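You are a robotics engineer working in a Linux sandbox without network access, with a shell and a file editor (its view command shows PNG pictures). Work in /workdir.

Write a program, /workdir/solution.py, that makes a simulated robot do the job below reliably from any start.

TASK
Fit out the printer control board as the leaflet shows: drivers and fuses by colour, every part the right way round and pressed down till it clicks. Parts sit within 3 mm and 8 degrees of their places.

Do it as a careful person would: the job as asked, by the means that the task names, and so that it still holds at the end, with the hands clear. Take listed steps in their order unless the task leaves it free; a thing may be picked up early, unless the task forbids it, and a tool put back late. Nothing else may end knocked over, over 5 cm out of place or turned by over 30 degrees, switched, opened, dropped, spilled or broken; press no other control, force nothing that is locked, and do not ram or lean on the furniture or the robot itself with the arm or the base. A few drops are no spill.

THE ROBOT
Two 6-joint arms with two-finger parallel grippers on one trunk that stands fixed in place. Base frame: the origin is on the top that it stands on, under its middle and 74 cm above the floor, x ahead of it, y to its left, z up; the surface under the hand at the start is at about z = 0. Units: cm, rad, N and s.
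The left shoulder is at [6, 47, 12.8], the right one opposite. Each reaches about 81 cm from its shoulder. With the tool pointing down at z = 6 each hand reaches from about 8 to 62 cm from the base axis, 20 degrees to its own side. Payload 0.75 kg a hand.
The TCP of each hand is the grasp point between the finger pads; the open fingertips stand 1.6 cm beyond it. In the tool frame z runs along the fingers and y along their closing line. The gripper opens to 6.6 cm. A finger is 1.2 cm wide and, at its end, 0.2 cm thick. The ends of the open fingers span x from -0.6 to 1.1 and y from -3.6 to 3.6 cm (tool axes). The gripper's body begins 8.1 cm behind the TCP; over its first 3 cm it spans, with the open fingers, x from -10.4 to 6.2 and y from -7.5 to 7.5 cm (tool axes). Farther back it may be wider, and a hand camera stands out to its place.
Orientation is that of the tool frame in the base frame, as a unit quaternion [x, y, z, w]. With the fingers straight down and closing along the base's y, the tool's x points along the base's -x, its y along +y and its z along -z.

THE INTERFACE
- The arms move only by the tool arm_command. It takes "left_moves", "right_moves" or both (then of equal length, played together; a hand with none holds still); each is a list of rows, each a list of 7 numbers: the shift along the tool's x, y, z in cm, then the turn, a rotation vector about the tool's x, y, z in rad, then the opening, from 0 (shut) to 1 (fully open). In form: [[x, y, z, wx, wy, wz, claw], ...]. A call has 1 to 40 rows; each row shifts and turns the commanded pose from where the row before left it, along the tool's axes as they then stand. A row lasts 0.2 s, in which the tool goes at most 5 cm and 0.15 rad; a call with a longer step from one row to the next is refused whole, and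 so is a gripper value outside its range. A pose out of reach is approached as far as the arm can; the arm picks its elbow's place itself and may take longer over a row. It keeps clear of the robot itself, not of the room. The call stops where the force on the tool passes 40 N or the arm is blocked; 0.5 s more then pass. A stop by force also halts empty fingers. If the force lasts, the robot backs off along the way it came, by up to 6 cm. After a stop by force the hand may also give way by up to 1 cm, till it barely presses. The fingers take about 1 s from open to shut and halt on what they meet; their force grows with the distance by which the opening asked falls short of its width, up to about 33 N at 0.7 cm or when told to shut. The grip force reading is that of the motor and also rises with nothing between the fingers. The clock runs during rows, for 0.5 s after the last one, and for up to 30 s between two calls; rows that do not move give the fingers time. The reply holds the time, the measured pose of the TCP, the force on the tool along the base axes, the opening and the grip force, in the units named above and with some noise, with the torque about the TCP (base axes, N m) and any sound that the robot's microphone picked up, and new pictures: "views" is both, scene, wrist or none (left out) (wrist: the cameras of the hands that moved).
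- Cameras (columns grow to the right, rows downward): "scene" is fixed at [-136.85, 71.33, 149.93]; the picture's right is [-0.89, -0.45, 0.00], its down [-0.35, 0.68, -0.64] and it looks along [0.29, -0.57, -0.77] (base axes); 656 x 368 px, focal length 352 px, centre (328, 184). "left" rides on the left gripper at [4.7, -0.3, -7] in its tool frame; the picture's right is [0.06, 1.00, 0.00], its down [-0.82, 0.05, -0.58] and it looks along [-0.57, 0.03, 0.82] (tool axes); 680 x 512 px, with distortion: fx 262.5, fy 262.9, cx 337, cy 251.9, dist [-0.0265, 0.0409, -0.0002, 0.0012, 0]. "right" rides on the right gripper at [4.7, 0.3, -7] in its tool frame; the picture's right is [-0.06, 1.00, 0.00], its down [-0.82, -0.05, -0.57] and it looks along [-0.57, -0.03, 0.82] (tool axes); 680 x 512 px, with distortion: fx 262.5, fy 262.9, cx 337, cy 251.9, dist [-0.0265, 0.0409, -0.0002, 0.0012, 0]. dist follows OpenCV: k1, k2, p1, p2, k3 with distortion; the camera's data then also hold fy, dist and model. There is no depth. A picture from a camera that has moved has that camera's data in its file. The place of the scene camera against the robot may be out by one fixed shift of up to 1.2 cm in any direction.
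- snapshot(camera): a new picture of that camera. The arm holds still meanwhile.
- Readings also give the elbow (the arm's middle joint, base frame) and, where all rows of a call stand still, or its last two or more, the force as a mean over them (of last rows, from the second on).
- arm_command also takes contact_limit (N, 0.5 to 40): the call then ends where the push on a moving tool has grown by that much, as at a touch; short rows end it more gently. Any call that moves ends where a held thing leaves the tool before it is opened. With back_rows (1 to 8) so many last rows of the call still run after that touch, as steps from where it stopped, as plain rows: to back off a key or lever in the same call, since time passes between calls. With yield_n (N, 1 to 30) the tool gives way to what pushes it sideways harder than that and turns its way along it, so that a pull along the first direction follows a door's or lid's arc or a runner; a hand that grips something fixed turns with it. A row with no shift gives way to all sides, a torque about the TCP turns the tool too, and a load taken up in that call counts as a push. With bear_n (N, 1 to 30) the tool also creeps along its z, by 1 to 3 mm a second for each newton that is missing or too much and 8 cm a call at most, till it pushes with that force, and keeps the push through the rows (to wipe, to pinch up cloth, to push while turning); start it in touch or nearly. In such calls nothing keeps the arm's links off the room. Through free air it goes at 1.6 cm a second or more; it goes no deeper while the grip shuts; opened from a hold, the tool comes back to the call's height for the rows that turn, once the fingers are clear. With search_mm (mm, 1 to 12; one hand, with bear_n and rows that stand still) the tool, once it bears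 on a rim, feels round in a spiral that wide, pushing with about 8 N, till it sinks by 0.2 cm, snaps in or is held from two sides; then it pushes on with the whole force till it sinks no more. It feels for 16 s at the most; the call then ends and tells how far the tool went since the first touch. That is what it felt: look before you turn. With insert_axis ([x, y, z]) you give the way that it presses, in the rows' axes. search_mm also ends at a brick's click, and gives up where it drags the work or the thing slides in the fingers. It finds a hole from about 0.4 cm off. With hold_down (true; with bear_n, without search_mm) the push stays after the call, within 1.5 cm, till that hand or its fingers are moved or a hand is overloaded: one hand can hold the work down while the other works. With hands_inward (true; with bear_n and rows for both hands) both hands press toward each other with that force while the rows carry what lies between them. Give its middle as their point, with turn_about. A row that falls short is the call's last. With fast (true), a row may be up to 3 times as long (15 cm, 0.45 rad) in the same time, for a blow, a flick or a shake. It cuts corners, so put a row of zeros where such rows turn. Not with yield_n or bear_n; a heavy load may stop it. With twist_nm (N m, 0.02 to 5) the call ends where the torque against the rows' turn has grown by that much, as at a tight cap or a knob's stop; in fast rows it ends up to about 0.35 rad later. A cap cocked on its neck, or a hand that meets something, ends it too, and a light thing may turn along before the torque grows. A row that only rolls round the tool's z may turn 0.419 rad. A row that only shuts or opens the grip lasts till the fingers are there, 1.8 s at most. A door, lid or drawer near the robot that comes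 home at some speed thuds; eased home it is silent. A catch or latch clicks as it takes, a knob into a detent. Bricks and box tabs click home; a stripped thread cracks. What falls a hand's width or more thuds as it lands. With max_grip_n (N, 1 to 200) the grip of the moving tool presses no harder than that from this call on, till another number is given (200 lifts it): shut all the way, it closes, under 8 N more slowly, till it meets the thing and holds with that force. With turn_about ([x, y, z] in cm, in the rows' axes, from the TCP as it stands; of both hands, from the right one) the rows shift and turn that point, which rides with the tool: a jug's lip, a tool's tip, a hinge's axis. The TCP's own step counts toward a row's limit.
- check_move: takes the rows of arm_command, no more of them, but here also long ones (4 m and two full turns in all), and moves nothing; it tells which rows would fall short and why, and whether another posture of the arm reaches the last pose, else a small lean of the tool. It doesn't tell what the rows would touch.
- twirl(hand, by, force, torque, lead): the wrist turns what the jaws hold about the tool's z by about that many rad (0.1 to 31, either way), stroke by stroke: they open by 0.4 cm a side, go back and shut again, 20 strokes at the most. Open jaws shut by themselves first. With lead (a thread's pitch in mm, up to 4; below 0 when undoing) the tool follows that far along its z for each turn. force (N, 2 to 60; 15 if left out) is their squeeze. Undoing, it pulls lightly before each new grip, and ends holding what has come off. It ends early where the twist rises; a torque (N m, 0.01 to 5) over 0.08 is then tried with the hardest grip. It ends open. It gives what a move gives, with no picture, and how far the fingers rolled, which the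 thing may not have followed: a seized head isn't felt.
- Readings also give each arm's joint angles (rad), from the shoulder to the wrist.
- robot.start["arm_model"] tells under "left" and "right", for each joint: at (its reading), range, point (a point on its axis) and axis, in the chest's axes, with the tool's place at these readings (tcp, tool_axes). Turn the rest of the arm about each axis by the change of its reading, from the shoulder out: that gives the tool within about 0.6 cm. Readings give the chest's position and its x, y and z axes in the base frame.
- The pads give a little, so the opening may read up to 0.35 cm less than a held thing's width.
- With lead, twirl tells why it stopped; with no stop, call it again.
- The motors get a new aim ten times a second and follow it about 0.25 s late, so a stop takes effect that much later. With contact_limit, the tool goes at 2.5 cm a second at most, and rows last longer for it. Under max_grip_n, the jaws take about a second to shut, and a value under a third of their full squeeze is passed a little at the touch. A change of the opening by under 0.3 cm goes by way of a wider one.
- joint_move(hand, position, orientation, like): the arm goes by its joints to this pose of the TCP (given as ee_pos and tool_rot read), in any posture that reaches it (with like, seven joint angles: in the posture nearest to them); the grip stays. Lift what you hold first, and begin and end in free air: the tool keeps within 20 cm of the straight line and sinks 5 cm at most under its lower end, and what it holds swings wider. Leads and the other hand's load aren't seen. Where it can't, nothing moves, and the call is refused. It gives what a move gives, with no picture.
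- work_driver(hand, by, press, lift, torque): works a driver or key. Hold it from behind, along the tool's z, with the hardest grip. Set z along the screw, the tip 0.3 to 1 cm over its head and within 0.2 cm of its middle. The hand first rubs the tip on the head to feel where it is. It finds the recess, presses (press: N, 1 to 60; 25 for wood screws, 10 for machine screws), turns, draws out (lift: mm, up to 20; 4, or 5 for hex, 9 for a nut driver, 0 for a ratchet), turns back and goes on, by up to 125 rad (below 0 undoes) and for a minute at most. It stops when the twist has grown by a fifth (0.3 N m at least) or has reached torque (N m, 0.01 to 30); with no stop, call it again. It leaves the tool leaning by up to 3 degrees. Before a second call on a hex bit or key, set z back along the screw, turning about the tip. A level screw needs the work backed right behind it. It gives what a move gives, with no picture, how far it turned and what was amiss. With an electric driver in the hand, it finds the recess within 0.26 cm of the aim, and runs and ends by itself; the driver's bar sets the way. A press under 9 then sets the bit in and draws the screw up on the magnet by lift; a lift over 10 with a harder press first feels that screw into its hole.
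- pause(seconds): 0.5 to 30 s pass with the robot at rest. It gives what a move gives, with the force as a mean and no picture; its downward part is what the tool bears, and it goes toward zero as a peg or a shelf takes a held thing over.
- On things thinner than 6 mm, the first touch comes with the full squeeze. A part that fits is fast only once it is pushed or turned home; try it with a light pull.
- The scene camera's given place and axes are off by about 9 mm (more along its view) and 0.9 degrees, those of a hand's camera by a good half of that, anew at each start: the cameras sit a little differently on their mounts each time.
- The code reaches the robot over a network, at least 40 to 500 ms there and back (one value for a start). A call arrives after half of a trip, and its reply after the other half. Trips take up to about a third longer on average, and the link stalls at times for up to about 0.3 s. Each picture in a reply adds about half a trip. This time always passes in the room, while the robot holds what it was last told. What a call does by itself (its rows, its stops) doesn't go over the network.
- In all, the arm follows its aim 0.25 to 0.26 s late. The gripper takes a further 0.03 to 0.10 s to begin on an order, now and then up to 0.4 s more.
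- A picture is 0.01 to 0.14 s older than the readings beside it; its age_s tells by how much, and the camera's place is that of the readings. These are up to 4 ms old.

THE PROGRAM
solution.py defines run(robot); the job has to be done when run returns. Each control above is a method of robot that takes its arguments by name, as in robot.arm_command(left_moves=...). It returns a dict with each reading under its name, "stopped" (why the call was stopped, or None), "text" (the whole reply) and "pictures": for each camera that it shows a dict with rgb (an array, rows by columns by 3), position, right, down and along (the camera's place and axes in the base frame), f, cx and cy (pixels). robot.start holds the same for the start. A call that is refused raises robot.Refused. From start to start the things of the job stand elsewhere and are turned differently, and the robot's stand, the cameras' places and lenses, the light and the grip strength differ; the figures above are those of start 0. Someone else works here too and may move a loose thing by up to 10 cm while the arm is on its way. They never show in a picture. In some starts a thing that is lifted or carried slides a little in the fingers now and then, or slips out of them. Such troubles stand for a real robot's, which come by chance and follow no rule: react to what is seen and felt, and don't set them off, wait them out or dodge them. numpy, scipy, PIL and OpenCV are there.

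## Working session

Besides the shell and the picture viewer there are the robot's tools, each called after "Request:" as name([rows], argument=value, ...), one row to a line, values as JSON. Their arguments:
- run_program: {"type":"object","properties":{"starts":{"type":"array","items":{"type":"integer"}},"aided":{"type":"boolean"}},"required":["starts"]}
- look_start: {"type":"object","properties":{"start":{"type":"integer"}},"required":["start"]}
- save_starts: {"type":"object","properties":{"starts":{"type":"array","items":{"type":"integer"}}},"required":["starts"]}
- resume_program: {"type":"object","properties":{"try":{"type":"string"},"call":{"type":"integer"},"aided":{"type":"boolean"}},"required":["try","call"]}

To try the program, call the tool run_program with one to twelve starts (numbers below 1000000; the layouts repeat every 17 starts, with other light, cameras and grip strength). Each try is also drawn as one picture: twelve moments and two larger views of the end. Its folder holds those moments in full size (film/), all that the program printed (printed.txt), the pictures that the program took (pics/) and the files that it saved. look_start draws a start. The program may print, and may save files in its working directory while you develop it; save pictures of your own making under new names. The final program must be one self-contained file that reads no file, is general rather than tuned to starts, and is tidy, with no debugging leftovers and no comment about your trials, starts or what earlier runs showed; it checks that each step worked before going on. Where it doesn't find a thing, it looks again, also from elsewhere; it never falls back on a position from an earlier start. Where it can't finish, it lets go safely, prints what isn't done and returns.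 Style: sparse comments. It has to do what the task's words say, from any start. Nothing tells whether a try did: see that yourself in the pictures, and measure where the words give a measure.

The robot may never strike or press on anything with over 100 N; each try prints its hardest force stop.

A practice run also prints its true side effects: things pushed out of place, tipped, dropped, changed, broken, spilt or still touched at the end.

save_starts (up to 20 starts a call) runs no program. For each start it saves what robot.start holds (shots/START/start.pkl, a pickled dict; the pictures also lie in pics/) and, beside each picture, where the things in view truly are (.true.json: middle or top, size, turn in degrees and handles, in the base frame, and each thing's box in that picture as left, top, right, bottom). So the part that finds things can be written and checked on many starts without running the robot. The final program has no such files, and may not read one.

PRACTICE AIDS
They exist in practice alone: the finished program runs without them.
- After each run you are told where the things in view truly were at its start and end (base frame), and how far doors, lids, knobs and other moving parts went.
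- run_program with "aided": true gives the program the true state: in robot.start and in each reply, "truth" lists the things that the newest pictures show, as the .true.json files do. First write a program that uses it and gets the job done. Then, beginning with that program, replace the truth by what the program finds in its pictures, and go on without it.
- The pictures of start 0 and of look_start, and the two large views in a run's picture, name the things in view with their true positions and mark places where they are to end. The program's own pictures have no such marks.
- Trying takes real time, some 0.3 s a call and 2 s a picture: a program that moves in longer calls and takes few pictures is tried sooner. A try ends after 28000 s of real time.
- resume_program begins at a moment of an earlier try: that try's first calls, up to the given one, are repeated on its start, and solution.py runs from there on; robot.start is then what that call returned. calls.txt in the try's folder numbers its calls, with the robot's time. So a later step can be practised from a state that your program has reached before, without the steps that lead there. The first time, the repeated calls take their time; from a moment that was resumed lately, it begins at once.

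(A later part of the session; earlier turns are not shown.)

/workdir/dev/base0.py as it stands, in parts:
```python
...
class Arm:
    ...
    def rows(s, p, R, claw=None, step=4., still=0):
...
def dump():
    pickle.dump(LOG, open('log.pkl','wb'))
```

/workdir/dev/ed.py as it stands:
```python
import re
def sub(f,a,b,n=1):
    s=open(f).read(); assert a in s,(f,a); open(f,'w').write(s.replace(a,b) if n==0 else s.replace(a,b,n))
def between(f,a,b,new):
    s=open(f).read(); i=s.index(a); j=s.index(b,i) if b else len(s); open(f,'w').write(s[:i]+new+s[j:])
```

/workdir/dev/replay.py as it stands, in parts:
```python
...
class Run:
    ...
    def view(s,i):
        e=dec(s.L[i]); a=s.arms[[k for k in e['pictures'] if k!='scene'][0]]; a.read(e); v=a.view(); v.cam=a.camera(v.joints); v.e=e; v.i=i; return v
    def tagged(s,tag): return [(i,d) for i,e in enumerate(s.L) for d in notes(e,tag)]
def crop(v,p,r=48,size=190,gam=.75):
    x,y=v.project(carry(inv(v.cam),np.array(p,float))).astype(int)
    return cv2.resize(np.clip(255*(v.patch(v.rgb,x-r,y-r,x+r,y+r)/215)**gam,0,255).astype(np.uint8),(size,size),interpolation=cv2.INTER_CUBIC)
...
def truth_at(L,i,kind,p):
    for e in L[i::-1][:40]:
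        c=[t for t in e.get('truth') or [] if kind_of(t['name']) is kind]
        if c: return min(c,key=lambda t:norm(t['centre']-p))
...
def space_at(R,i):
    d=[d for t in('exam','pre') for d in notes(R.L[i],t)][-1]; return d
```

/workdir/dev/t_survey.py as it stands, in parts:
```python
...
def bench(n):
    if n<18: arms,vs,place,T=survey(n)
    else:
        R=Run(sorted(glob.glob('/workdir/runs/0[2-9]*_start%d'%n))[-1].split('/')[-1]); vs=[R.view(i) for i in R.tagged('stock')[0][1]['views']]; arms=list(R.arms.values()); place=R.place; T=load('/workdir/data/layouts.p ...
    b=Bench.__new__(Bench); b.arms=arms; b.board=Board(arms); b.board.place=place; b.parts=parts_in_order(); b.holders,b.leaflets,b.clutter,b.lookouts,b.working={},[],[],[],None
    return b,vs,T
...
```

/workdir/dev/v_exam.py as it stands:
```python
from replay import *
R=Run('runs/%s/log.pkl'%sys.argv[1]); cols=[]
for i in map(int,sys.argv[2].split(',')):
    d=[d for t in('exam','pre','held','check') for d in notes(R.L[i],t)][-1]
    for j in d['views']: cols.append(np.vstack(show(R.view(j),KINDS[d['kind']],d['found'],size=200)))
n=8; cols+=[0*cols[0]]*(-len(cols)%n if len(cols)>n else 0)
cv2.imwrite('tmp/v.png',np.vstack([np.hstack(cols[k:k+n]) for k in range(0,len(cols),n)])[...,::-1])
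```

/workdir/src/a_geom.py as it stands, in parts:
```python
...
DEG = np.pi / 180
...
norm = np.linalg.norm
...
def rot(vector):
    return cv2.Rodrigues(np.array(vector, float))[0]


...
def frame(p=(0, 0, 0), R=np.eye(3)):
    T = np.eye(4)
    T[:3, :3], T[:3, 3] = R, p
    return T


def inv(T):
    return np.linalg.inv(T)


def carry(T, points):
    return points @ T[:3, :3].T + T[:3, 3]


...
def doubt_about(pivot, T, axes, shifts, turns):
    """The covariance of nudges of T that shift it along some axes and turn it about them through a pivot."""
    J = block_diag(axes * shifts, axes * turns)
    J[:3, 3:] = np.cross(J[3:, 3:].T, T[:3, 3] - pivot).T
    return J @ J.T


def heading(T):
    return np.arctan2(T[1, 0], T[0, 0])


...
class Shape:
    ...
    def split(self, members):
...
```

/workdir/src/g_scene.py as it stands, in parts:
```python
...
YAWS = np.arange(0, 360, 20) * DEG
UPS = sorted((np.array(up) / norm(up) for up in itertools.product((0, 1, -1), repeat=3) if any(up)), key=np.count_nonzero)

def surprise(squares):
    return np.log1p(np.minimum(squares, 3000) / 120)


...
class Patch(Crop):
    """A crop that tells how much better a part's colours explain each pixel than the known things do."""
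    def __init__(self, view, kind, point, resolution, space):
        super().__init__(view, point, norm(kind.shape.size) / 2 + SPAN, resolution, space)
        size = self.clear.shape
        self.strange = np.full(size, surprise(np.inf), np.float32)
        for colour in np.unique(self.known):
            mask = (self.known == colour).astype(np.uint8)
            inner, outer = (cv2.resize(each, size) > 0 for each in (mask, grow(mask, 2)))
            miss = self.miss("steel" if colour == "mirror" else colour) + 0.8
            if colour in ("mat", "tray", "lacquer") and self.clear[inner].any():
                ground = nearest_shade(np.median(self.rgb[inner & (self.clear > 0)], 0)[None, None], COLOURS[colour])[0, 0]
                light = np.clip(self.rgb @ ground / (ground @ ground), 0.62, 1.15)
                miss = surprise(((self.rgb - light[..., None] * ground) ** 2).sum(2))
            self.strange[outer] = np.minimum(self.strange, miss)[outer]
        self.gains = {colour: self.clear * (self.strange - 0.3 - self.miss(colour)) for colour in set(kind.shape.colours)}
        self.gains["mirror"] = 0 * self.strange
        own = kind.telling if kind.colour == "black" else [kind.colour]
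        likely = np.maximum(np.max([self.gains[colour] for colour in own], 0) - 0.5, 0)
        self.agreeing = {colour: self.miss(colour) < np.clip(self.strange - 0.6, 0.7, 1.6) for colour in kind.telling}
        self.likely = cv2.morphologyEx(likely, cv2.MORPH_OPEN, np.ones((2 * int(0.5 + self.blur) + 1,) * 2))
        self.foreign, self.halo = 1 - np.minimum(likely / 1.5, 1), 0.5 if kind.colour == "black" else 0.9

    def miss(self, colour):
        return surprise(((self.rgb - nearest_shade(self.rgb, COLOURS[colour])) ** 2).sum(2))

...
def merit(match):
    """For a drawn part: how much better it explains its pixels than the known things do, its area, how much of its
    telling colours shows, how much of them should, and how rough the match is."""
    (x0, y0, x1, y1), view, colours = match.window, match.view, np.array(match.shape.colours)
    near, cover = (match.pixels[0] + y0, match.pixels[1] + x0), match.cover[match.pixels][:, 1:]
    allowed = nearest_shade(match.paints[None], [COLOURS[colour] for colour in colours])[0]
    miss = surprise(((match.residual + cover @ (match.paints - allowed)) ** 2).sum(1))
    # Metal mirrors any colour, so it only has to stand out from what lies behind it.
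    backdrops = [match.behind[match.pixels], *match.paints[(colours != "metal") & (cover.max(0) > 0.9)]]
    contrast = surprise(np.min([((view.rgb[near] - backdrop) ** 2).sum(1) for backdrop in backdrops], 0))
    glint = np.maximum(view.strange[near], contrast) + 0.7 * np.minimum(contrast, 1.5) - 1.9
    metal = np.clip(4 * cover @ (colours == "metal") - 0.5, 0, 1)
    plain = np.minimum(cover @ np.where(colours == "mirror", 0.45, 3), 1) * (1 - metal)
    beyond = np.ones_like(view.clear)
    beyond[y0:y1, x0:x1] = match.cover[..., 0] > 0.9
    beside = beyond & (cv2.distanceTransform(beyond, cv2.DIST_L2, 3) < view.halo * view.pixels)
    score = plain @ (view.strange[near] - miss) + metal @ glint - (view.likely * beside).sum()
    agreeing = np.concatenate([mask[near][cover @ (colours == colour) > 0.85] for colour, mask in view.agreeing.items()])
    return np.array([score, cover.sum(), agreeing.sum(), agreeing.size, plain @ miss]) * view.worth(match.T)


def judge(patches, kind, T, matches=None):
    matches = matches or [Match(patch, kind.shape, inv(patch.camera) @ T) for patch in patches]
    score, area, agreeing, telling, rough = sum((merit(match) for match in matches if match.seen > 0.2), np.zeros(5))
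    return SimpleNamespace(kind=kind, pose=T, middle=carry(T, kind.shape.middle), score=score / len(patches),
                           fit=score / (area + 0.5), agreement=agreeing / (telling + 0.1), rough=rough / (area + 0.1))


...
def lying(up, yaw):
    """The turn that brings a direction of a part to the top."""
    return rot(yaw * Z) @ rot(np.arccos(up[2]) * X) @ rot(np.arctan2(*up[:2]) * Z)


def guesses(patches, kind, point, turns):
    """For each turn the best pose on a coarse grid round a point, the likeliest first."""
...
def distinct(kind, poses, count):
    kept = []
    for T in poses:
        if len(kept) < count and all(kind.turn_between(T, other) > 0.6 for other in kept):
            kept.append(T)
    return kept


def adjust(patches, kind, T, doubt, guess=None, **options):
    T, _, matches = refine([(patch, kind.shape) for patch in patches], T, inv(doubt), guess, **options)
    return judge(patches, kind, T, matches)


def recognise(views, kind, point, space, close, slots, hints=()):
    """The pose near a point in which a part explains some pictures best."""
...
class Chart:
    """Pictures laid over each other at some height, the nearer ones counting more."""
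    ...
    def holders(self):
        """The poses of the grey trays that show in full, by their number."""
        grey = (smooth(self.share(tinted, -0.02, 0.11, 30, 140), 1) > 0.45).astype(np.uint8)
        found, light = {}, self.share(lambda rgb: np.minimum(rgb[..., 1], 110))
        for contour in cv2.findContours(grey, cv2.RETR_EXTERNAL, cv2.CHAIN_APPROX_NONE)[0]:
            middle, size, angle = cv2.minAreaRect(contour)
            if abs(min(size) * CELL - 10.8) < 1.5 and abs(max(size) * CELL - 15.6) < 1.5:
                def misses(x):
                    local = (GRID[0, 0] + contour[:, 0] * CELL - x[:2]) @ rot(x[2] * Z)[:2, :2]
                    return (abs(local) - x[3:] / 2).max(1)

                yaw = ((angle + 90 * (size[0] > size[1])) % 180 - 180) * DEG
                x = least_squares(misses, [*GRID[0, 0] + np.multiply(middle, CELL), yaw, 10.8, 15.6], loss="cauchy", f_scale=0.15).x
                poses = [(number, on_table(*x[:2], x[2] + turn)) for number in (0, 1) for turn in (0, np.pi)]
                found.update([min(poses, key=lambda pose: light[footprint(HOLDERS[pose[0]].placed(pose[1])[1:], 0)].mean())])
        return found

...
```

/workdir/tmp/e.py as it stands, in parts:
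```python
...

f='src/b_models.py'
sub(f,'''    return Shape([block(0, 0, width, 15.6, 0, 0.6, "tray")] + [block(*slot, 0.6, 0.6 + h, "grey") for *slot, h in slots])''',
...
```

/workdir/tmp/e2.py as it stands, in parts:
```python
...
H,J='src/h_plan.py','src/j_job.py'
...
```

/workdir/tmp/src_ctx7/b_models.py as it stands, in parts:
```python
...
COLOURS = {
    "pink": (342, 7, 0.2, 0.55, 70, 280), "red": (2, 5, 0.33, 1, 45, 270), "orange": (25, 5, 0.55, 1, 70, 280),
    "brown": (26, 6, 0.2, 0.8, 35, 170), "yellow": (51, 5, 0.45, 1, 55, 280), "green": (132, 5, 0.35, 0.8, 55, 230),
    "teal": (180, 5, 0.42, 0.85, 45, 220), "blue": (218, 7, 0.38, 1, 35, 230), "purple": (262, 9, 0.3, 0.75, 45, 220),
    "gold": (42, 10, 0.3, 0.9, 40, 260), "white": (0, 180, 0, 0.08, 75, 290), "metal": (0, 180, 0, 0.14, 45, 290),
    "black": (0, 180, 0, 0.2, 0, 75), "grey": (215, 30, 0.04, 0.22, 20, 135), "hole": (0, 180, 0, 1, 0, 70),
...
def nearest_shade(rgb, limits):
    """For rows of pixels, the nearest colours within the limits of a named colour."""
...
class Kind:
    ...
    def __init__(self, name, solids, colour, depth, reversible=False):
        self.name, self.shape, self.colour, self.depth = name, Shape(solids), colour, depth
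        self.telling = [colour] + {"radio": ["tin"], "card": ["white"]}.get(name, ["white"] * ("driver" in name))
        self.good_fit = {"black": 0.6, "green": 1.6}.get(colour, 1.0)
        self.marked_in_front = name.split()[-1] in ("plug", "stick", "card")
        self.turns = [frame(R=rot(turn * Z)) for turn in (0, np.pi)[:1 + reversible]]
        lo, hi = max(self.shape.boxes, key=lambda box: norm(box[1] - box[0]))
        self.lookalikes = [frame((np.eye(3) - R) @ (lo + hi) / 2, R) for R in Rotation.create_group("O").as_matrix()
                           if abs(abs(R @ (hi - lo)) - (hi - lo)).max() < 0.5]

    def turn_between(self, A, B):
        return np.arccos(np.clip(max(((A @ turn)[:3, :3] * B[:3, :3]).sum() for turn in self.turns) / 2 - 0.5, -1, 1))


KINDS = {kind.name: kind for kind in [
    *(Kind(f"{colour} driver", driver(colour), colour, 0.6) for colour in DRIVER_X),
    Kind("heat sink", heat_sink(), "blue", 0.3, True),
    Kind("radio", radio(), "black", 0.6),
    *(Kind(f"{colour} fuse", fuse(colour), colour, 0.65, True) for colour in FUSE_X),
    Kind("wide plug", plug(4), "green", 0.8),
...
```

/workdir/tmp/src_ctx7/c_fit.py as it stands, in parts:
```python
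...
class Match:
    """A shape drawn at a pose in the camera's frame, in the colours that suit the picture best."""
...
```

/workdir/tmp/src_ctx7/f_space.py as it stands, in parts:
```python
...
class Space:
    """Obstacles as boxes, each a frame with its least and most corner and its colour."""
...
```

```bash
cd /workdir; sed -i 's/tinted, -0.02, 0.11, 30, 140/tinted, -0.04, 0.08, 30, 140/' src/g_scene.py; cat > tmp/w5.py <<'EOF'
from t_survey import *
np.set_printoptions(precision=1,suppress=True)
for n in map(int,sys.argv[1].split(',')):
    b,vs,T=bench(n); H=Chart(vs,.6).holders(); s=''
    for k,nm in enumerate(('driver holder','fuse holder')):
        t=[t for t in T if t['name']==nm][0]
        s+=' MISSING' if k not in H else ' %.1f/%.0f'%(norm(H[k][:2,3]-t['centre'][:2]),(heading(H[k])/DEG-t['yaw']+180)%360-180)
    print(n,s,end='; ',flush=True)
EOF
(./py tmp/w5.py 0,1,2,3,4,5,6,7,8,9,10,11,12,13,14,15,16 > tmp/a.txt & ./py tmp/w5.py 18,19,20,21,22,23,25,26,27,28,29,30,33,34 > tmp/b.txt; wait); cat tmp/a.txt tmp/b.txt; (./py dev/t_survey.py 29,33 > tmp/a.txt & ./py dev/t_survey.py 30,27 > tmp/b.txt; wait); cat tmp/a.txt tmp/b.txt; for s in 25 28 29; do grep "exam\|TROUBLE\|pre \|grip\|plan\|stage" runs/023_start$s/out.txt | head -26 | cut -c1-150; echo; done
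```

```text
0  0.1/-0 0.1/0; 1  0.8/-1 0.7/0; 2  0.3/0 0.4/1; 3  0.4/0 0.3/-0; 4  0.3/-0 0.3/0; 5  0.6/1 0.4/1; 6  0.2/0 0.2/0; 7  0.2/-0 0.2/-0; 8  1.2/-0 1.0/0; 9  0.3/0 0.3/1; 10  0.4/-1 0.6/-1; 11  1.0/1 1.1/0; 12  0.7/-0 0.5/-0; 13  0.4/1 0.9/0; 14  0.3/0 0.0/1; 15  0.1/-0 0.4/0; 16  0.6/0 0.6/-0; 18  0.6/-1 0.6/0; 19  0.6/1 0.8/-0; 20  0.7/-0 0.5/-0; 21  0.4/-0 0.2/-0; 22  0.5/1 0.6/1; 23  0.1/0 0.2/0; 25  0.7/0 0.8/-0; 26  0.4/1 0.4/0; 27  0.3/-0 0.4/-1; 28  0.2/1 0.6/1; 29  0.4/0 0.4/-0; 30  0.5/1 0.9/0; 33  0.8/0 0.6/-0; 34  0.5/0 0.6/-0; 29 [0, 1] 2 68s 
33 [0, 1] 2 69s 
30 [0, 1] 1 67s 
27 [0, 1] 2 68s 
26 exam yellow driver fit 1.98 a 0.97 d [0.2 4.8 -6.3] 67 lead 4.97 B 2.97 at [40.5 13.2 0.5] t0 err [9.2 -1.7 -1.0] T0 y1
28 exam brown fuse fit 0.00 a 0.00 d [-13.0 -13.0 -20.7] 106 lead 0.00 B 0.00 at [26.6 -4.3 0.2] t90 err [-6.0 -15.7 -14.6] T0 y-87
30 exam brown fuse fit 0.65 a 0.98 d [2.9 -0.7 10.3] 94 lead 0.61 B 1.93 at [37.4 3.1 2.8] t99 err [101.9 57.6 10.6] T0 y-167
33 exam relay fit -0.69 a 0.22 d [-4.9 11.7 -6.8] 172 lead 0.32 B -0.31 at [21.0 -12.6 1.4] t170 err [-154.9 -158.8 -1.4] T0 y-39
35 exam relay fit 0.25 a 0.01 d [-12.4 12.8 -16.9] 160 lead 1.01 B 0.75 at [19.5 -3.0 0.4] t159 err [-169.9 -62.7 -11.4] T0 y-95
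37 exam relay fit -0.49 a 0.07 d [-12.9 -1.7 -3.2] 153 lead 0.33 B -0.25 at [27.0 -3.2 1.7] t151 err [-95.4 -64.7 2.2] T0 y-30
59 TROUBLE relay not found
63 exam brown fuse fit -1.07 a 0.96 d [13.5 12.5 1.6] 92 lead 0.67 B 0.23 at [36.4 36.2 1.4] t55 err [92.2 388.9 -3.2] T0 y-117
65 exam brown fuse fit 0.77 a 0.93 d [1.9 4.7 11.3] 175 lead 0.09 B 1.74 at [37.1 3.6 3.2] t80 err [99.0 62.8 15.0] T0 y30
66 exam brown fuse fit 0.58 a 0.94 d [-2.0 -3.2 0.8] 10 lead 0.62 B 1.83 at [36.9 3.3 3.3] t89 err [97.0 59.6 15.8] T0 y-115
67 exam brown fuse fit 0.62 a 0.97 d [5.9 -1.1 -9.9] 174 lead 0.79 B 1.98 at [37.5 3.2 2.3] t84 err [102.9 58.5 5.9] T0 y-33
67 plan brown fuse left 5.98 tip [-6.6 0.0 10.5] dir [-0.8 0.0 -0.6] w 1.88 2.98
70 pre brown fuse fit 1.40 a 0.96 d [0.8 -1.8 -0.3] 1 err [103.7 56.7 5.7] T0 y-31
74 grip brown fuse miss 0.07 width 0.03 off [0.3 -0.6 -1.2]
88 TROUBLE brown fuse it did not go in
98 exam brown fuse fit 1.15 a 0.98 d [-0.5 5.9 14.1] 78 lead 0.12 B 2.19 at [35.6 2.1 2.2] t77 err [83.5 48.1 4.5] T0 y140
99 exam brown fuse fit 1.20 a 0.98 d [-3.0 -8.8 4.7] 90 lead 1.04 B 2.68 at [35.3 1.2 2.6] t107 err [80.6 39.2 9.3] T0 y-114
99 exam brown fuse fit 0.94 a 0.96 d [0.8 2.3 -5.7] 92 lead 0.09 B 1.95 at [35.3 1.5 2.1] t91 err [81.3 41.5 3.5] T0 y-23
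100 exam brown fuse fit 0.75 a 0.96 d [-2.9 -2.0 0.7] 177 lead 0.55 B 1.99 at [35.0 1.2 2.1] t91 err [78.4 39.5 4.2] T0 y107
100 plan brown fuse left 5.43 tip [-4.6 0.0 10.5] dir [-0.6 0.0 -0.8] w 1.88 2.98
103 pre brown fuse fit -1.81 a 0.14 d [2.7 -4.3 -0.7] 2 err [81.1 35.2 3.5] T0 y111
103 TROUBLE brown fuse it has moved
106 exam brown fuse fit 1.19 a 0.98 d [-4.1 5.6 2.3] 90 lead 0.41 B 2.38 at [34.6 1.8 2.3] t72 err [74.2 45.1 6.5] T0 y-121
107 exam brown fuse fit 1.32 a 0.98 d [4.9 -5.7 -2.2] 155 lead 0.90 B 2.75 at [35.1 1.2 2.1] t83 err [79.1 39.3 4.3] T0 y20
107 plan brown fuse left 5.02 tip [-1.3 0.0 10.2] dir [-0.5 0.0 -0.9] w 1.88 2.98
110 pre brown fuse fit -0.48 a 0.93 d [-1.9 5.9 -2.0] 4 err [77.2 45.3 2.3] T0 y28

26 exam sink yellow driver fit 1.68 a 0.98 d [3.6 -0.3 -1.0] 1 lead 3.73 B 2.98 at [13.7 15.5 0.8] t0 err [1.7 -0.1 0.3] T0 y-179
28 exam sink pink driver fit 0.01 a 0.99 d [3.2 -0.0 -0.8] 2 lead 0.40 B 1.20 at [13.6 15.5 0.9] t0 err [1.3 0.2 0.5] T0 y1
29 exam sink pink driver fit -0.36 a 0.98 d [0.7 0.9 -1.4] 179 lead 1.24 B 1.12 at [13.7 15.6 0.7] t180 err [2.0 1.0 -0.9] T0 y1
32 exam sink pink driver fit 1.98 a 0.98 d [7.7 9.3 2.2] 91 lead 3.59 B 2.98 at [42.8 -21.1 0.8] t1 err [5.7 5.0 -0.4] T0 y1
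32 exam sink pink driver fit 1.99 a 0.98 d [0.0 0.0 0.0] 0 lead 4.23 B 2.98 at [42.8 -21.1 0.8] t1 err [5.7 5.0 -0.4] T0 y1
35 exam red fuse fit 1.38 a 0.93 d [4.3 -1.0 -11.2] 17 lead 0.64 B 2.62 at [40.4 10.4 0.8] t90 err [275.5 433.8 5.2] T90 y74
38 exam brown fuse fit -0.75 a 0.00 d [13.7 11.9 -14.9] 91 lead 1.78 B -0.25 at [16.7 -25.5 0.6] t148 err [-20.7 23.6 -10.2] T1 y16
40 exam brown fuse fit 0.87 a 0.94 d [6.1 4.3 -14.0] 91 lead 1.38 B 2.31 at [38.0 -5.3 1.0] t91
40 plan brown fuse right 6.33 tip [-0.3 0.0 8.7] dir [0.6 0.0 -0.8] w 1.88 2.58
43 pre brown fuse fit -0.93 a 0.91 d [-2.8 3.1 1.0] 6
43 TROUBLE brown fuse it has moved
46 exam brown fuse fit 0.95 a 0.94 d [-2.8 -1.9 10.5] 21 lead 1.61 B 2.38 at [37.8 -5.5 2.0] t111
46 stage brown fuse right 3.68 tip [1.0 0.0 12.4] dir [1.0 0.0 -0.0] w 1.88 2.98 onward 6.80
49 pre brown fuse fit 0.20 a 0.95 d [1.9 -0.7 0.4] 0
54 grip brown fuse miss 0.20 width -0.11 off [2.4 -0.9 -0.1]
55 TROUBLE brown fuse it slipped out
60 exam brown fuse fit -0.39 a 0.34 d [-20.4 -16.2 -15.9] 135 lead 0.63 B 0.27 at [35.9 -7.2 0.4] t92 err [171.2 206.8 -11.9] T1 y120
68 exam brown fuse fit 0.12 a 0.53 d [5.6 2.1 17.0] 95 lead 0.38 B 0.84 at [36.0 -8.3 2.0] t91 err [171.6 195.7 4.4] T1 y135
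70 exam brown fuse fit 0.43 a 0.78 d [5.9 1.8 16.1] 93 lead 0.27 B 1.34 at [36.0 -8.3 2.0] t90
71 exam brown fuse fit 0.62 a 0.86 d [-3.6 0.8 -2.9] 179 lead 0.21 B 1.58 at [35.6 -8.3 1.8] t90
72 exam brown fuse fit 0.99 a 0.91 d [1.3 2.2 5.1] 8 lead 0.76 B 2.28 at [35.8 -8.0 2.3] t97 err [169.6 198.6 6.7] T1 y-63
72 plan brown fuse right 6.31 tip [-2.5 0.0 13.4] dir [-0.7 0.0 -0.7] w 1.88 2.98
75 pre brown fuse fit -1.91 a 0.12 d [-4.3 0.2 0.3] 10
75 TROUBLE brown fuse it has moved
78 exam brown fuse fit 0.30 a 0.45 d [-1.0 -3.1 -3.0] 8 lead 0.27 B 0.88 at [35.7 -8.4 2.0] t91
85 exam brown fuse fit 0.46 a 0.23 d [0.5 1.1 0.8] 11 lead 0.25 B 0.81 at [25.3 -0.5 1.0] t167

26 exam yellow driver fit -2.04 a 0.33 d [6.7 -27.2 19.3] 112 lead 0.51 B -1.45 at [35.9 11.5 3.1] t112 err [-60.8 -36.7 24.6] T0 y74
29 exam yellow driver fit -0.49 a 0.33 d [-7.7 -12.2 1.0] 139 lead 0.14 B -0.09 at [28.2 -11.7 1.2] t112 err [-137.7 -269.2 6.3] T0 y-40
32 exam yellow driver fit -1.92 a 0.23 d [12.7 -8.7 24.4] 94 lead 0.39 B -1.50 at [37.0 16.6 3.6] t82 err [-49.8 14.3 29.7] T0 y92
34 exam yellow driver fit -0.01 a 0.22 d [-15.2 6.6 -4.6] 122 lead 0.14 B 0.28 at [18.5 -3.8 0.7] t53
55 TROUBLE yellow driver not found
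58 exam radio fit 1.52 a 0.98 d [-0.7 -0.1 1.1] 2 lead 1.01 B 2.98 at [24.3 -7.9 1.6] t0 err [0.5 -3.4 0.6] T1 y-0
61 pre radio fit 1.55 a 0.96 d [0.2 -0.2 0.4] 1 err [0.6 -3.5 1.0] T1 y-1
66 grip radio miss 0.09 width -0.10 off [-0.5 0.0 -1.0]
117 exam pink driver fit 1.09 a 0.90 d [1.4 -0.9 -3.1] 1 lead 0.63 B 2.30 at [20.7 13.6 0.6] t179 err [1.8 -3.3 -0.1] T180 y-0
117 stage pink driver left 7.57 tip [0.0 -1.6 5.8] dir [0.0 -0.6 0.8] w 1.54 2.64 onward 6.99
120 pre pink driver fit 0.96 a 0.95 d [0.2 0.6 -0.1] 0 err [2.1 -2.7 -0.2] T180 y-0
122 grip pink driver miss 0.06 width -0.05 off [2.3 0.5 -0.3]
132 exam pink driver fit 1.17 a 0.73 d [-2.4 4.0 -2.4] 1 lead 0.44 B 2.13 at [39.0 0.4 1.0] t90 err [1.2 -3.5 -0.4] T90 y-0
133 exam pink driver fit 1.13 a 0.81 d [0.1 -0.1 0.1] 0 lead 0.52 B 2.21 at [39.0 0.4 1.0] t90 err [1.3 -3.7 -0.3] T90 y-0
133 plan pink driver right 7.00 tip [0.0 -4.6 11.0] dir [0.0 -0.9 -0.5] w 1.54 2.64
137 pre pink driver fit 1.00 a 0.76 d [-0.5 -0.8 0.7] 0 err [0.8 -4.5 0.4] T90 y-1
142 grip pink driver miss 0.10 width -0.04 off [0.5 0.0 -0.1]
161 exam pink driver fit 0.66 a 0.98 d [0.3 -0.2 0.3] 1 lead 3.14 B 2.94 at [27.2 -6.2 2.1] t0 err [1.0 -3.3 0.6] T0 y-1
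170 exam pink driver fit 0.52 a 0.98 d [0.3 0.1 0.4] 1 lead 4.17 B 2.80 at [27.2 -6.2 2.1] t0 err [1.3 -3.2 0.9] T0 y-0
172 exam radio fit 0.62 a 0.97 d [-5.6 -0.4 -2.3] 2 lead 0.82 B 2.42 at [12.2 0.0 0.7] t1 err [1.0 -1.8 -1.0] T0 y-0
172 plan radio right 3.55 tip [0.0 -0.4 5.6] dir [0.0 -0.1 -1.0] w 2.58 3.68
175 pre radio fit 0.24 a 0.96 d [-0.2 -0.5 -0.6] 1 err [0.7 -2.3 -1.6] T0 y1
178 grip radio miss 0.06 width -0.08 off [0.3 -0.3 -0.9]
193 exam radio fit 0.92 a 0.98 d [0.3 -0.1 1.0] 19 lead 0.50 B 3.53 at [27.3 -11.1 2.2] t1 err [-0.2 -4.1 -0.0] T1 y-1
```

```bash
cd /workdir; cat dev/t_exam.py | head -30; grep "exam brown" runs/023_start28/out.txt | tail -6 | cut -c1-150; ./py dev/v_exam.py 023_start25 28; cat > tmp/w6.py <<'EOF'
from replay import *
ims=[]
R=Run('023_start25'); d=space_at(R,28)
ims+=[crop(R.view(j),(27.9,-2.9,1.7),60,260) for j in d['views']]
R=Run('023_start28'); i,d=[x for x in R.tagged('exam') if 'brown' in x[1]['name']][-1]
ims+=[crop(R.view(j),carry(d['found'],KINDS['brown fuse'].shape.middle),60,260) for j in d['views']]
cv2.imwrite('tmp/v.png',np.hstack(ims)[...,::-1])
EOF
./py tmp/w6.py
```

```text
from replay import *
import g_scene
from g_scene import *
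import time
tl=lambda T:np.arccos(T[2,2].clip(-1,1))/DEG
def verdict(f,t):
    if t is None or norm(f.middle-t['centre'])>1: return 'far'
    if abs(tl(f.pose)-t['tilt'])>10: return 'tilt'
    per=360/len(f.kind.turns)
    if t['tilt']<30 and abs((heading(f.pose)/DEG-t['yaw']+per/2)%per-per/2)>10: return 'yaw'
    return 'ok'
if __name__=='__main__':
  out=[]
  for r in sys.argv[2].split(','):
    R=Run(r); seen=set()
    for i,d in R.tagged('exam'):
        kind=KINDS[d['kind']]; key=(d['kind'],*(d['point'][:2]/2).round(),len(d['views'])>2)
        if key in seen or (sys.argv[3:] and not any(w in d['kind'] for w in sys.argv[3:])): continue
        seen.add(key); t=truth_at(R.L,i,kind,d['point']); there=t is not None and norm((t['centre']-d['point'])[:2])<1.8
        if not there and d['fit']<0.1: continue
        f=recognise([R.view(k) for k in d['views']],kind,d['point'],Space(d['boxes']),True,d['hints'][1:],d['hints'][:1])
        out.append(dict(run=r,i=i,kind=kind.name,there=there,v=verdict(f,truth_at(R.L,i,kind,f.middle)),fit=f.fit,agree=f.agreement,lead=f.lead,rough=f.rough,pose=f.pose,n=len(d['views']),z=t and t['centre'][2],score=f.score))
  pickle.dump(out,open('tmp/exam_%s.pkl'%sys.argv[1],'wb'))
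95 exam brown fuse fit 0.06 a 0.89 d [0.7 -3.3 1.2] 90 lead 0.23 B 1.07 at [35.8 -8.2 2.2] t93
97 exam brown fuse fit 1.01 a 0.72 d [5.1 4.8 -18.2] 85 lead 1.06 B 2.23 at [19.2 -28.1 0.6] t90 err [4.2 -1.5 -10.0] T1 y-84
109 exam brown fuse fit 1.07 a 0.79 d [0.9 3.2 5.2] 20 lead 0.12 B 1.92 at [19.3 -27.7 1.1] t94 err [4.1 -1.4 -4.8] T1 y-77
110 exam brown fuse fit 1.02 a 0.84 d [6.2 0.2 -0.8] 159 lead 0.24 B 1.98 at [19.9 -27.7 1.0] t69 err [10.2 -1.2 -5.6] T1 y-157
111 exam brown fuse fit 0.97 a 0.83 d [-6.2 -0.1 1.7] 172 lead 0.03 B 1.81 at [19.3 -27.7 1.2] t114 err [4.1 -1.4 -3.9] T1 y177
117 exam brown fuse fit 1.02 a 0.96 d [0.7 1.2 -0.4] 0 lead 0.66 B 2.31 at [19.6 -27.5 1.5] t0 err [6.7 1.4 -0.8] T1 y-178
```

View /workdir/tmp/v.png

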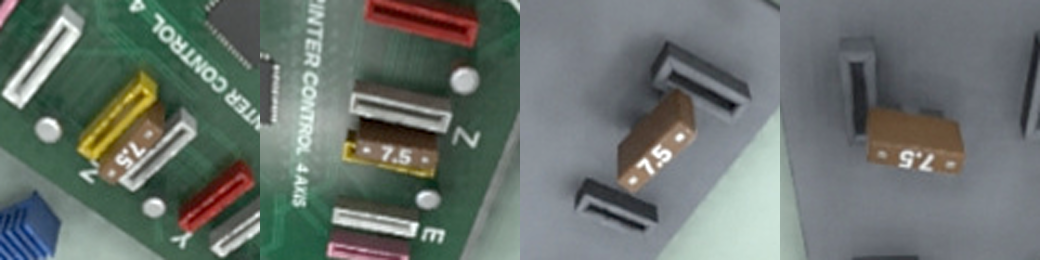

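```bash
cd /workdir; cat > tmp/w7.py <<'EOF'
from replay import *
from g_scene import *
np.set_printoptions(precision=2,suppress=True)
k=KINDS['brown fuse']; rows=[]
for r,i,c,yaw in (('023_start25',28,(27.95,-2.9,1.7),-88),('023_start28',97,(19.55,-27.55,1.55),167),('023_start28',111,(19.55,-27.55,1.55),167)):
    R=Run(r); d=space_at(R,i); vs=[R.view(j) for j in d['views']]; sp=Space(d['boxes'])
    T=frame(np.array(c)-k.shape.middle,rot(yaw*DEG*Z))
    for res in (11,40):
        P=[Patch(v,k,d['point'],res,sp) for v in vs]
        f=adjust(P,k,T,doubt_about(np.array(c),T,np.eye(3),.2,.03),slack=.08); g=judge(P,k,d['found'])
        print(r,i,res,'true',f.middle,'%.2f %.2f %.2f'%(f.score,f.fit,f.agreement),'found %.2f %.2f'%(g.score,g.fit),d['point'])
        if res==11:
            turns=[lying(up,y) for up in UPS for y in YAWS if (*up[:2],y<3)>(0,0,False)]
            G=distinct(k,guesses(P,k,d['point'],turns),30); print([(n,carry(x,k.shape.middle)) for n,x in enumerate(G) if k.turn_between(x,T)<.6])
    row=[]
    for p in P[:2]: row+=[cv2.resize(x.astype(np.float32),(230,230)) for x in(p.rgb,np.dstack([p.likely*150]*3),np.dstack([128+p.gains['brown']*50]*3))]
    rows.append(np.hstack(row))
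cv2.imwrite('tmp/v.png',np.vstack(rows)[...,::-1].clip(0,255).astype(np.uint8))
EOF
./py tmp/w7.py; sed -n 120,136p src/g_scene.py
```

```text
023_start25 28 11 true [27.95 -2.83  1.7 ] -0.31 -0.15 0.78 found 0.00 0.00 [27.9  -2.97  2.31]
[(15, array([28.04, -2.71,  1.58]))]
023_start25 28 40 true [27.94 -2.89  1.7 ] 0.08 0.04 0.77 found 0.00 0.00 [27.9  -2.97  2.31]
023_start28 97 11 true [ 19.53 -27.68   1.62] 1.09 0.54 0.92 found 3.32 1.00 [ 18.71 -28.53   2.42]
[]
023_start28 97 40 true [ 19.5  -27.66   1.6 ] 0.55 0.29 0.93 found 2.85 0.87 [ 18.71 -28.53   2.42]
023_start28 111 11 true [ 19.54 -27.45   1.53] 2.68 1.15 0.98 found 2.39 0.88 [ 19.92 -27.72   1.04]
[(9, array([ 19.58, -27.46,   0.93]))]
023_start28 111 40 true [ 19.54 -27.46   1.52] 2.39 1.05 0.98 found 2.08 0.78 [ 19.92 -27.72   1.04]
    """The turn that brings a direction of a part to the top."""
    return rot(yaw * Z) @ rot(np.arccos(up[2]) * X) @ rot(np.arctan2(*up[:2]) * Z)


def guesses(patches, kind, point, turns):
    """For each turn the best pose on a coarse grid round a point, the likeliest first."""
    shape, steps, options = kind.shape, np.arange(-SPAN, SPAN, 0.12), []
    grid = np.array(list(itertools.product(point[0] + steps, point[1] + steps, SUPPORTS)))
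    for R in turns:
        places = grid - ((shape.vertices - shape.middle) @ R[2]).min() * Z
        scores = sum(patch.scores(shape, frame(point - R @ shape.middle, R), places) for patch in patches)
        options.append((scores.max() * (1 if abs(R[2]).max() > 0.99 else 0.93),
                        frame(places[scores.argmax()] - R @ shape.middle, R)))
    return [T for _, T in sorted(options, key=lambda option: -option[0])]


def distinct(kind, poses, count):
```

View /workdir/tmp/v.png

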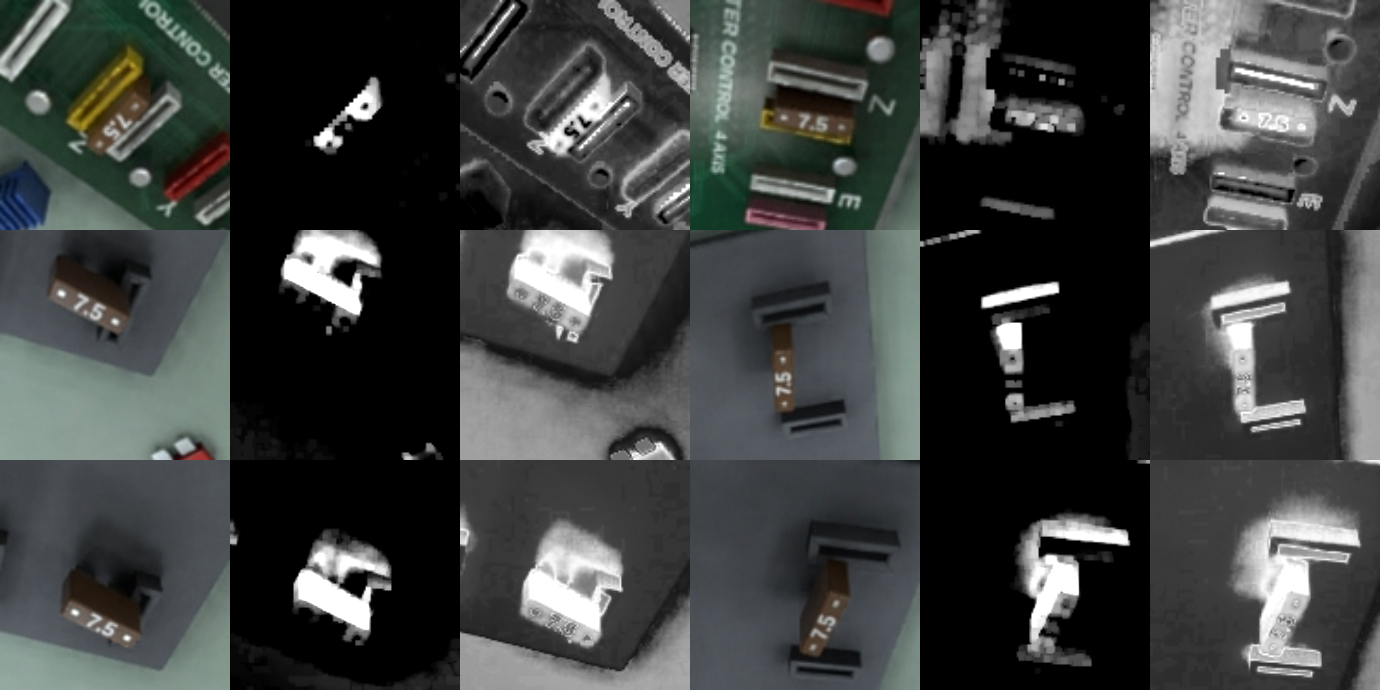

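```bash
cd /workdir; cat > tmp/e5.py <<'EOF'
from ed import *
G='src/g_scene.py'
sub(G,'''def surprise(squares):
    return np.log1p(np.minimum(squares, 3000) / 120)
''','''def surprise(difference, tint=0):
    """How unlikely a difference of colours is; `tint` gives more weight to what is not one of brightness."""
    squares = (1 + tint) * (difference ** 2).sum(-1) - tint * difference.sum(-1) ** 2 / 3
    return np.log1p(np.minimum(squares, 3000) / 120)
''')
sub(G,'''        size = self.clear.shape
        self.strange = np.full(size, surprise(np.inf), np.float32)
''','''        size, self.tint = self.clear.shape, kind.tint
        self.strange = surprise(self.rgb + 255)
''')
sub(G,'''surprise(((self.rgb - light[..., None] * ground) ** 2).sum(2))''','''surprise(self.rgb - light[..., None] * ground, self.tint)''')
sub(G,'''surprise(((self.rgb - nearest_shade(self.rgb, COLOURS[colour])) ** 2).sum(2))''','''surprise(self.rgb - nearest_shade(self.rgb, COLOURS[colour]), self.tint)''')
sub(G,'''surprise(((match.residual + cover @ (match.paints - allowed)) ** 2).sum(1))''','''surprise(match.residual + cover @ (match.paints - allowed), view.tint)''')
sub(G,'''surprise(np.min([((view.rgb[near] - backdrop) ** 2).sum(1) for backdrop in backdrops], 0))''','''np.min([surprise(view.rgb[near] - backdrop) for backdrop in backdrops], 0)''')
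sub('src/b_models.py','''        self.good_fit =''','''        self.tint = 3 * (colour == "brown")
        self.good_fit =''')
EOF
./py tmp/e5.py; ./py tmp/w7.py; cat > dev/t_exam.py <<'EOF'
from replay import *
import g_scene
from g_scene import *
import time,os,multiprocessing as mp
cv2.setNumThreads(1)
tl=lambda T:np.arccos(T[2,2].clip(-1,1))/DEG
def verdict(f,t):
    if t is None or norm((f.middle-t['centre'])*(1,1,3))>1.4: return 'far'
    if abs(tl(f.pose)-t['tilt'])>10: return 'tilt'
    per=360/len(f.kind.turns)
    if t['tilt']<30 and abs((heading(f.pose)/DEG-t['yaw']+per/2)%per-per/2)>10: return 'yaw'
    return 'ok'
def job(r):
    R=Run(r); seen=set(); out=[]
    for i,d in R.tagged('exam'):
        kind=KINDS[d['kind']]; key=(d['kind'],d['views'][0])
        if key in seen or not any(w in d['kind'] for w in WANT): continue
        seen.add(key); t=truth_at(R.L,i,kind,d['point']); there=t is not None and norm((t['centre']-d['point'])[:2])<1.8
        if not there and d['fit']<0.1: continue
        vs=[R.view(k) for k in d['views']]; res=[]
        for v in VARS:
            exec(v,globals())
            f=recognise(vs,kind,d['point'],Space(d['boxes']),True,d['hints'][1:],d['hints'][:1])
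            res.append((verdict(f,truth_at(R.L,i,kind,f.middle)),f.fit,f.agreement,f.lead,f.belief))
        out.append((r,i,kind.name,there,res))
    return out
WANT=sys.argv[2].split(','); VARS=sys.argv[3:] or ['']
if __name__=='__main__':
    runs=sorted(d.split('/')[-1] for p in sys.argv[1].split(',') for d in glob.glob('/workdir/runs/%s*'%p))
    out=sum(mp.Pool(2,maxtasksperchild=1).map(job,runs,1),[]); pickle.dump(out,open('tmp/exam.pkl','wb'))
    for k in sorted({o[2] for o in out}):
        for n,v in enumerate(VARS):
            T=[o for o in out if o[2]==k and o[3]]; F=[o for o in out if o[2]==k and not o[3]]; ok=np.array([o[4][n][1:] for o in T if o[4][n][0]=='ok']).reshape(-1,4)
            print('%-12s v%d ok %d/%d'%(k,n,len(ok),len(T)),'B',np.sort(ok[:,3])[:4].round(1),'fit',np.sort(ok[:,0])[:3].round(1),'lead',np.sort(ok[:,2])[:3].round(1),'med',np.median(ok,0).round(1),'BAD',' '.join('%s:%d %s B%.1f L%.1f'%(o[0][1:3]+o[0][-3:],o[1],o[4][n][0],o[4][n][4],o[4][n][3]) for o in T if o[4][n][0]!='ok'),'| false',' '.join('%s:%d/%.1f'%(o[0][-2:],o[1],o[4][n][4]) for o in sorted(F,key=lambda o:-o[4][n][4]) if o[4][n][4]>1.3))
EOF
time ./py dev/t_exam.py 021,022,023 brown "KINDS['brown fuse'].tint=0" "KINDS['brown fuse'].tint=2" "KINDS['brown fuse'].tint=5"
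```

```text
023_start25 28 11 true [27.93 -2.85  1.72] 0.75 0.34 0.70 found 0.00 0.00 [27.9  -2.97  2.31]
[(2, array([28.04, -2.71,  1.58])), (26, array([28.04, -2.71,  1.58]))]
023_start25 28 40 true [27.94 -2.89  1.71] 1.09 0.53 0.69 found 0.00 0.00 [27.9  -2.97  2.31]
023_start28 97 11 true [ 19.5  -27.66   1.6 ] 2.60 1.32 0.91 found 3.13 0.94 [ 18.71 -28.53   2.42]
[(10, array([ 19.57, -27.67,   1.58]))]
023_start28 97 40 true [ 19.49 -27.66   1.6 ] 2.09 1.09 0.91 found 2.42 0.74 [ 18.71 -28.53   2.42]
023_start28 111 11 true [ 19.54 -27.44   1.52] 4.58 1.97 0.97 found 2.78 1.03 [ 19.92 -27.72   1.04]
[(2, array([ 19.58, -27.46,   1.58]))]
023_start28 111 40 true [ 19.54 -27.46   1.52] 4.15 1.82 0.97 found 2.28 0.86 [ 19.92 -27.72   1.04]
brown fuse   v0 ok 42/45 B [2.1 2.3 2.3 2.3] fit [0.3 0.3 0.3] lead [0.4 0.5 0.6] med [1.2 1.  1.  2.7] BAD 23t25:28 far B0.0 L0.0 23t28:97 far B2.2 L1.3 23t28:109 far B1.9 L0.2 | false 25:140/2.8 25:106/2.6 28:46/2.3 28:40/2.3 25:98/2.2 25:133/2.1 28:94/1.9 25:65/1.9 25:30/1.9 21:1475/1.8 21:1485/1.8 21:1470/1.8 21:1490/1.8 20:222/1.7 28:88/1.6 21:1463/1.6 21:1480/1.6 28:68/1.6 25:119/1.6 21:1452/1.6 23:1197/1.6 26:1084/1.6 21:1423/1.5 26:1214/1.5 26:1245/1.4 26:1145/1.4 28:70/1.3 23:1164/1.3
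brown fuse   v1 ok 43/45 B [1.5 2.5 2.5 2.5] fit [0.4 0.4 0.4] lead [0.4 0.4 0.5] med [1.7 1.  1.1 3. ] BAD 23t28:97 far B2.1 L1.0 23t28:109 far B1.9 L0.1 | false 28:40/2.1 25:106/2.1 28:46/2.1 28:94/2.0 25:98/1.9 25:133/1.9 21:1475/1.9 25:140/1.8 21:1470/1.7 21:1463/1.7 21:1490/1.6 21:1485/1.6 21:1423/1.6 25:119/1.5 21:1480/1.5 25:65/1.4 25:30/1.4 23:1197/1.3
brown fuse   v2 ok 45/45 B [1.4 2.4 2.4 2.5] fit [0.4 0.4 0.5] lead [0.1 0.3 0.3] med [1.9 1.  1.  3. ] BAD  | false 28:46/2.0 28:70/1.8 25:133/1.8 28:94/1.8 21:1485/1.7 21:1490/1.7 25:140/1.7 28:40/1.6 28:88/1.6 21:1470/1.6 21:1475/1.6 21:1463/1.6 25:98/1.5 21:1423/1.5 25:119/1.4 28:68/1.4 25:65/1.4 25:30/1.4
real	2m1.446s
user	3m36.698s
sys	0m0.643s
```

```bash
cd /workdir; sed -i 's/self.tint = 3 \* /self.tint = 5 * /' src/b_models.py; cat > tmp/w8.py <<'EOF'
from replay import *
from g_scene import *
np.set_printoptions(precision=2,suppress=True)
k=KINDS['brown fuse']; rows=[]
for r,i,c,yaw in (('023_start25',28,(27.95,-2.9,1.7),-88),):
    R=Run(r); d=space_at(R,i); vs=[R.view(j) for j in d['views']]; sp=Space(d['boxes'])
    T=frame(np.array(c)-k.shape.middle,rot(yaw*DEG*Z))
    P=[Patch(v,k,np.array(c),40,sp) for v in vs]
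    f=adjust(P,k,T,doubt_about(np.array(c),T,np.eye(3),.2,.03),slack=.08)
    for p in P:
        m=Match(p,k.shape,inv(p.camera)@f.pose); print(merit(m)); x0,y0,x1,y1=m.window
        model=m.cover[...,1:]@m.paints+m.cover[...,:1]*m.behind
        rows.append(np.hstack([cv2.resize(x.astype(np.float32),(300,300)) for x in(p.rgb[y0:y1,x0:x1]*1.5,model*1.5,np.dstack([m.usable*(1-m.cover[...,0])*255]*3),np.dstack([p.strange[y0:y1,x0:x1]*75]*3),np.dstack([p.likely*150]*3))]))
cv2.imwrite('tmp/v.png',np.vstack(rows)[...,::-1].clip(0,255).astype(np.uint8))
EOF
./py tmp/w8.py; time ./py dev/t_exam.py 022,023 "driver,red fuse,blue fuse,plug,relay,radio" "[setattr(k,'tint',0) for k in KINDS.values()]" "[setattr(k,'tint',3) for k in KINDS.values()]"
```

```text
[0.27 1.81 0.99 1.36 4.13]
[1.31 1.85 1.02 1.38 3.23]
blue fuse    v0 ok 13/13 B [2.3 2.3 2.4 2.4] fit [0.2 0.3 0.4] lead [0.3 0.5 0.6] med [2.2 1.  1.1 3. ] BAD  | false 
blue fuse    v1 ok 13/13 B [2.2 2.3 2.4 2.6] fit [0.1 0.2 0.3] lead [0.4 0.5 0.6] med [2.2 1.  1.1 3. ] BAD  | false 
narrow plug  v0 ok 6/6 B [2.1 2.3 2.6 2.6] fit [1.8 1.8 1.9] lead [0.  0.1 1.7] med [1.9 1.  2.  2.6] BAD  | false 18:152/2.3 18:204/2.3 18:194/2.1 18:183/2.1 18:131/2.1 18:142/2.1 18:93/2.0 22:173/1.9 18:88/1.3
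narrow plug  v1 ok 6/6 B [2.4 2.4 2.9 2.9] fit [2.3 2.3 2.3] lead [0.1 0.1 1.7] med [2.3 1.  2.2 2.9] BAD  | false 18:152/2.4 18:204/2.4 18:131/2.2 18:183/2.1 18:194/2.0 22:173/2.0 18:142/1.9 18:88/1.5 18:93/1.5
pink driver  v0 ok 14/14 B [2.1 2.3 2.5 2.5] fit [0.2 0.2 0.4] lead [0.4 0.7 2.1] med [1.1 1.  3.1 2.8] BAD  | false 
pink driver  v1 ok 14/14 B [2.4 2.6 2.7 2.8] fit [0.3 0.4 0.5] lead [0.7 1.2 3.4] med [1.4 1.  4.2 3. ] BAD  | false 
purple driver v0 ok 9/9 B [2.4 2.5 2.6 2.7] fit [0.2 0.4 1.1] lead [2.9 3.5 3.6] med [1.4 1.  3.8 2.9] BAD  | false 
purple driver v1 ok 9/9 B [2.5 2.5 2.7 2.9] fit [0.2 0.5 1.2] lead [2.8 3.4 4. ] med [1.8 0.9 4.4 2.9] BAD  | false 
radio        v0 ok 13/16 B [1.9 2.  2.2 2.6] fit [0.3 0.6 0.6] lead [0.1 0.2 0.4] med [1.  1.  0.7 2.9] BAD 22t23:240 yaw B2.4 L0.1 23t22:71 yaw B2.2 L0.1 23t22:120 yaw B2.1 L0.1 | false 30:75/2.5 30:53/2.5 30:35/2.5 30:39/2.3 30:83/2.1 30:61/2.0 30:97/1.9
radio        v1 ok 16/16 B [1.9 2.2 2.4 2.5] fit [0.5 0.6 0.8] lead [0.7 1.2 1.5] med [1.2 0.9 1.9 3. ] BAD  | false 30:75/2.5 30:53/2.5 30:35/2.5 30:39/2.4 30:83/2.2 30:61/2.1 30:97/1.9
red driver   v0 ok 10/10 B [2.9 2.9 2.9 3. ] fit [0.6 0.6 0.7] lead [1.9 2.8 3.2] med [1.4 1.  3.8 3. ] BAD  | false 
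red driver   v1 ok 10/10 B [2.7 2.8 2.8 2.8] fit [0.4 0.5 0.5] lead [2.1 3.2 3.3] med [1.3 1.  3.7 3. ] BAD  | false 
red fuse     v0 ok 9/9 B [2.3 2.3 2.7 2.7] fit [0.3 0.3 0.6] lead [0.5 0.5 0.6] med [2.2 1.  0.7 2.8] BAD  | false 22:133/2.7 28:35/2.6
red fuse     v1 ok 9/9 B [2.  2.1 2.4 2.5] fit [0.1 0.2 0.4] lead [0.3 0.4 0.5] med [2.1 1.  0.7 2.8] BAD  | false 22:133/2.5 28:35/2.5
relay        v0 ok 10/10 B [2.9 3.  3.  3. ] fit [2.2 2.2 2.3] lead [1.4 1.7 1.8] med [2.4 1.  2.1 3. ] BAD  | false 
relay        v1 ok 10/10 B [2.9 3.  3.  3. ] fit [2.  2.  2.1] lead [1.2 1.6 1.7] med [2.2 1.  1.9 3. ] BAD  | false 
wide plug    v0 ok 6/6 B [2.6 2.7 2.7 2.7] fit [0.6 0.6 1.8] lead [3.1 3.3 3.6] med [1.9 1.  3.9 2.7] BAD  | false 
wide plug    v1 ok 6/6 B [2.7 2.8 2.9 2.9] fit [0.7 0.8 2.2] lead [3.7 3.8 3.9] med [2.3 1.  4.  2.9] BAD  | false 
yellow driver v0 ok 10/10 B [2.9 2.9 3.  3. ] fit [0.6 0.6 1.8] lead [2.7 3.5 3.6] med [1.8 1.  4.2 3. ] BAD  | false 
yellow driver v1 ok 10/10 B [2.8 2.8 3.  3. ] fit [0.5 0.5 1.7] lead [2.8 2.8 4.2] med [1.8 1.  4.8 3. ] BAD  | false 
real	4m29.248s
user	8m36.645s
sys	0m0.611s
```

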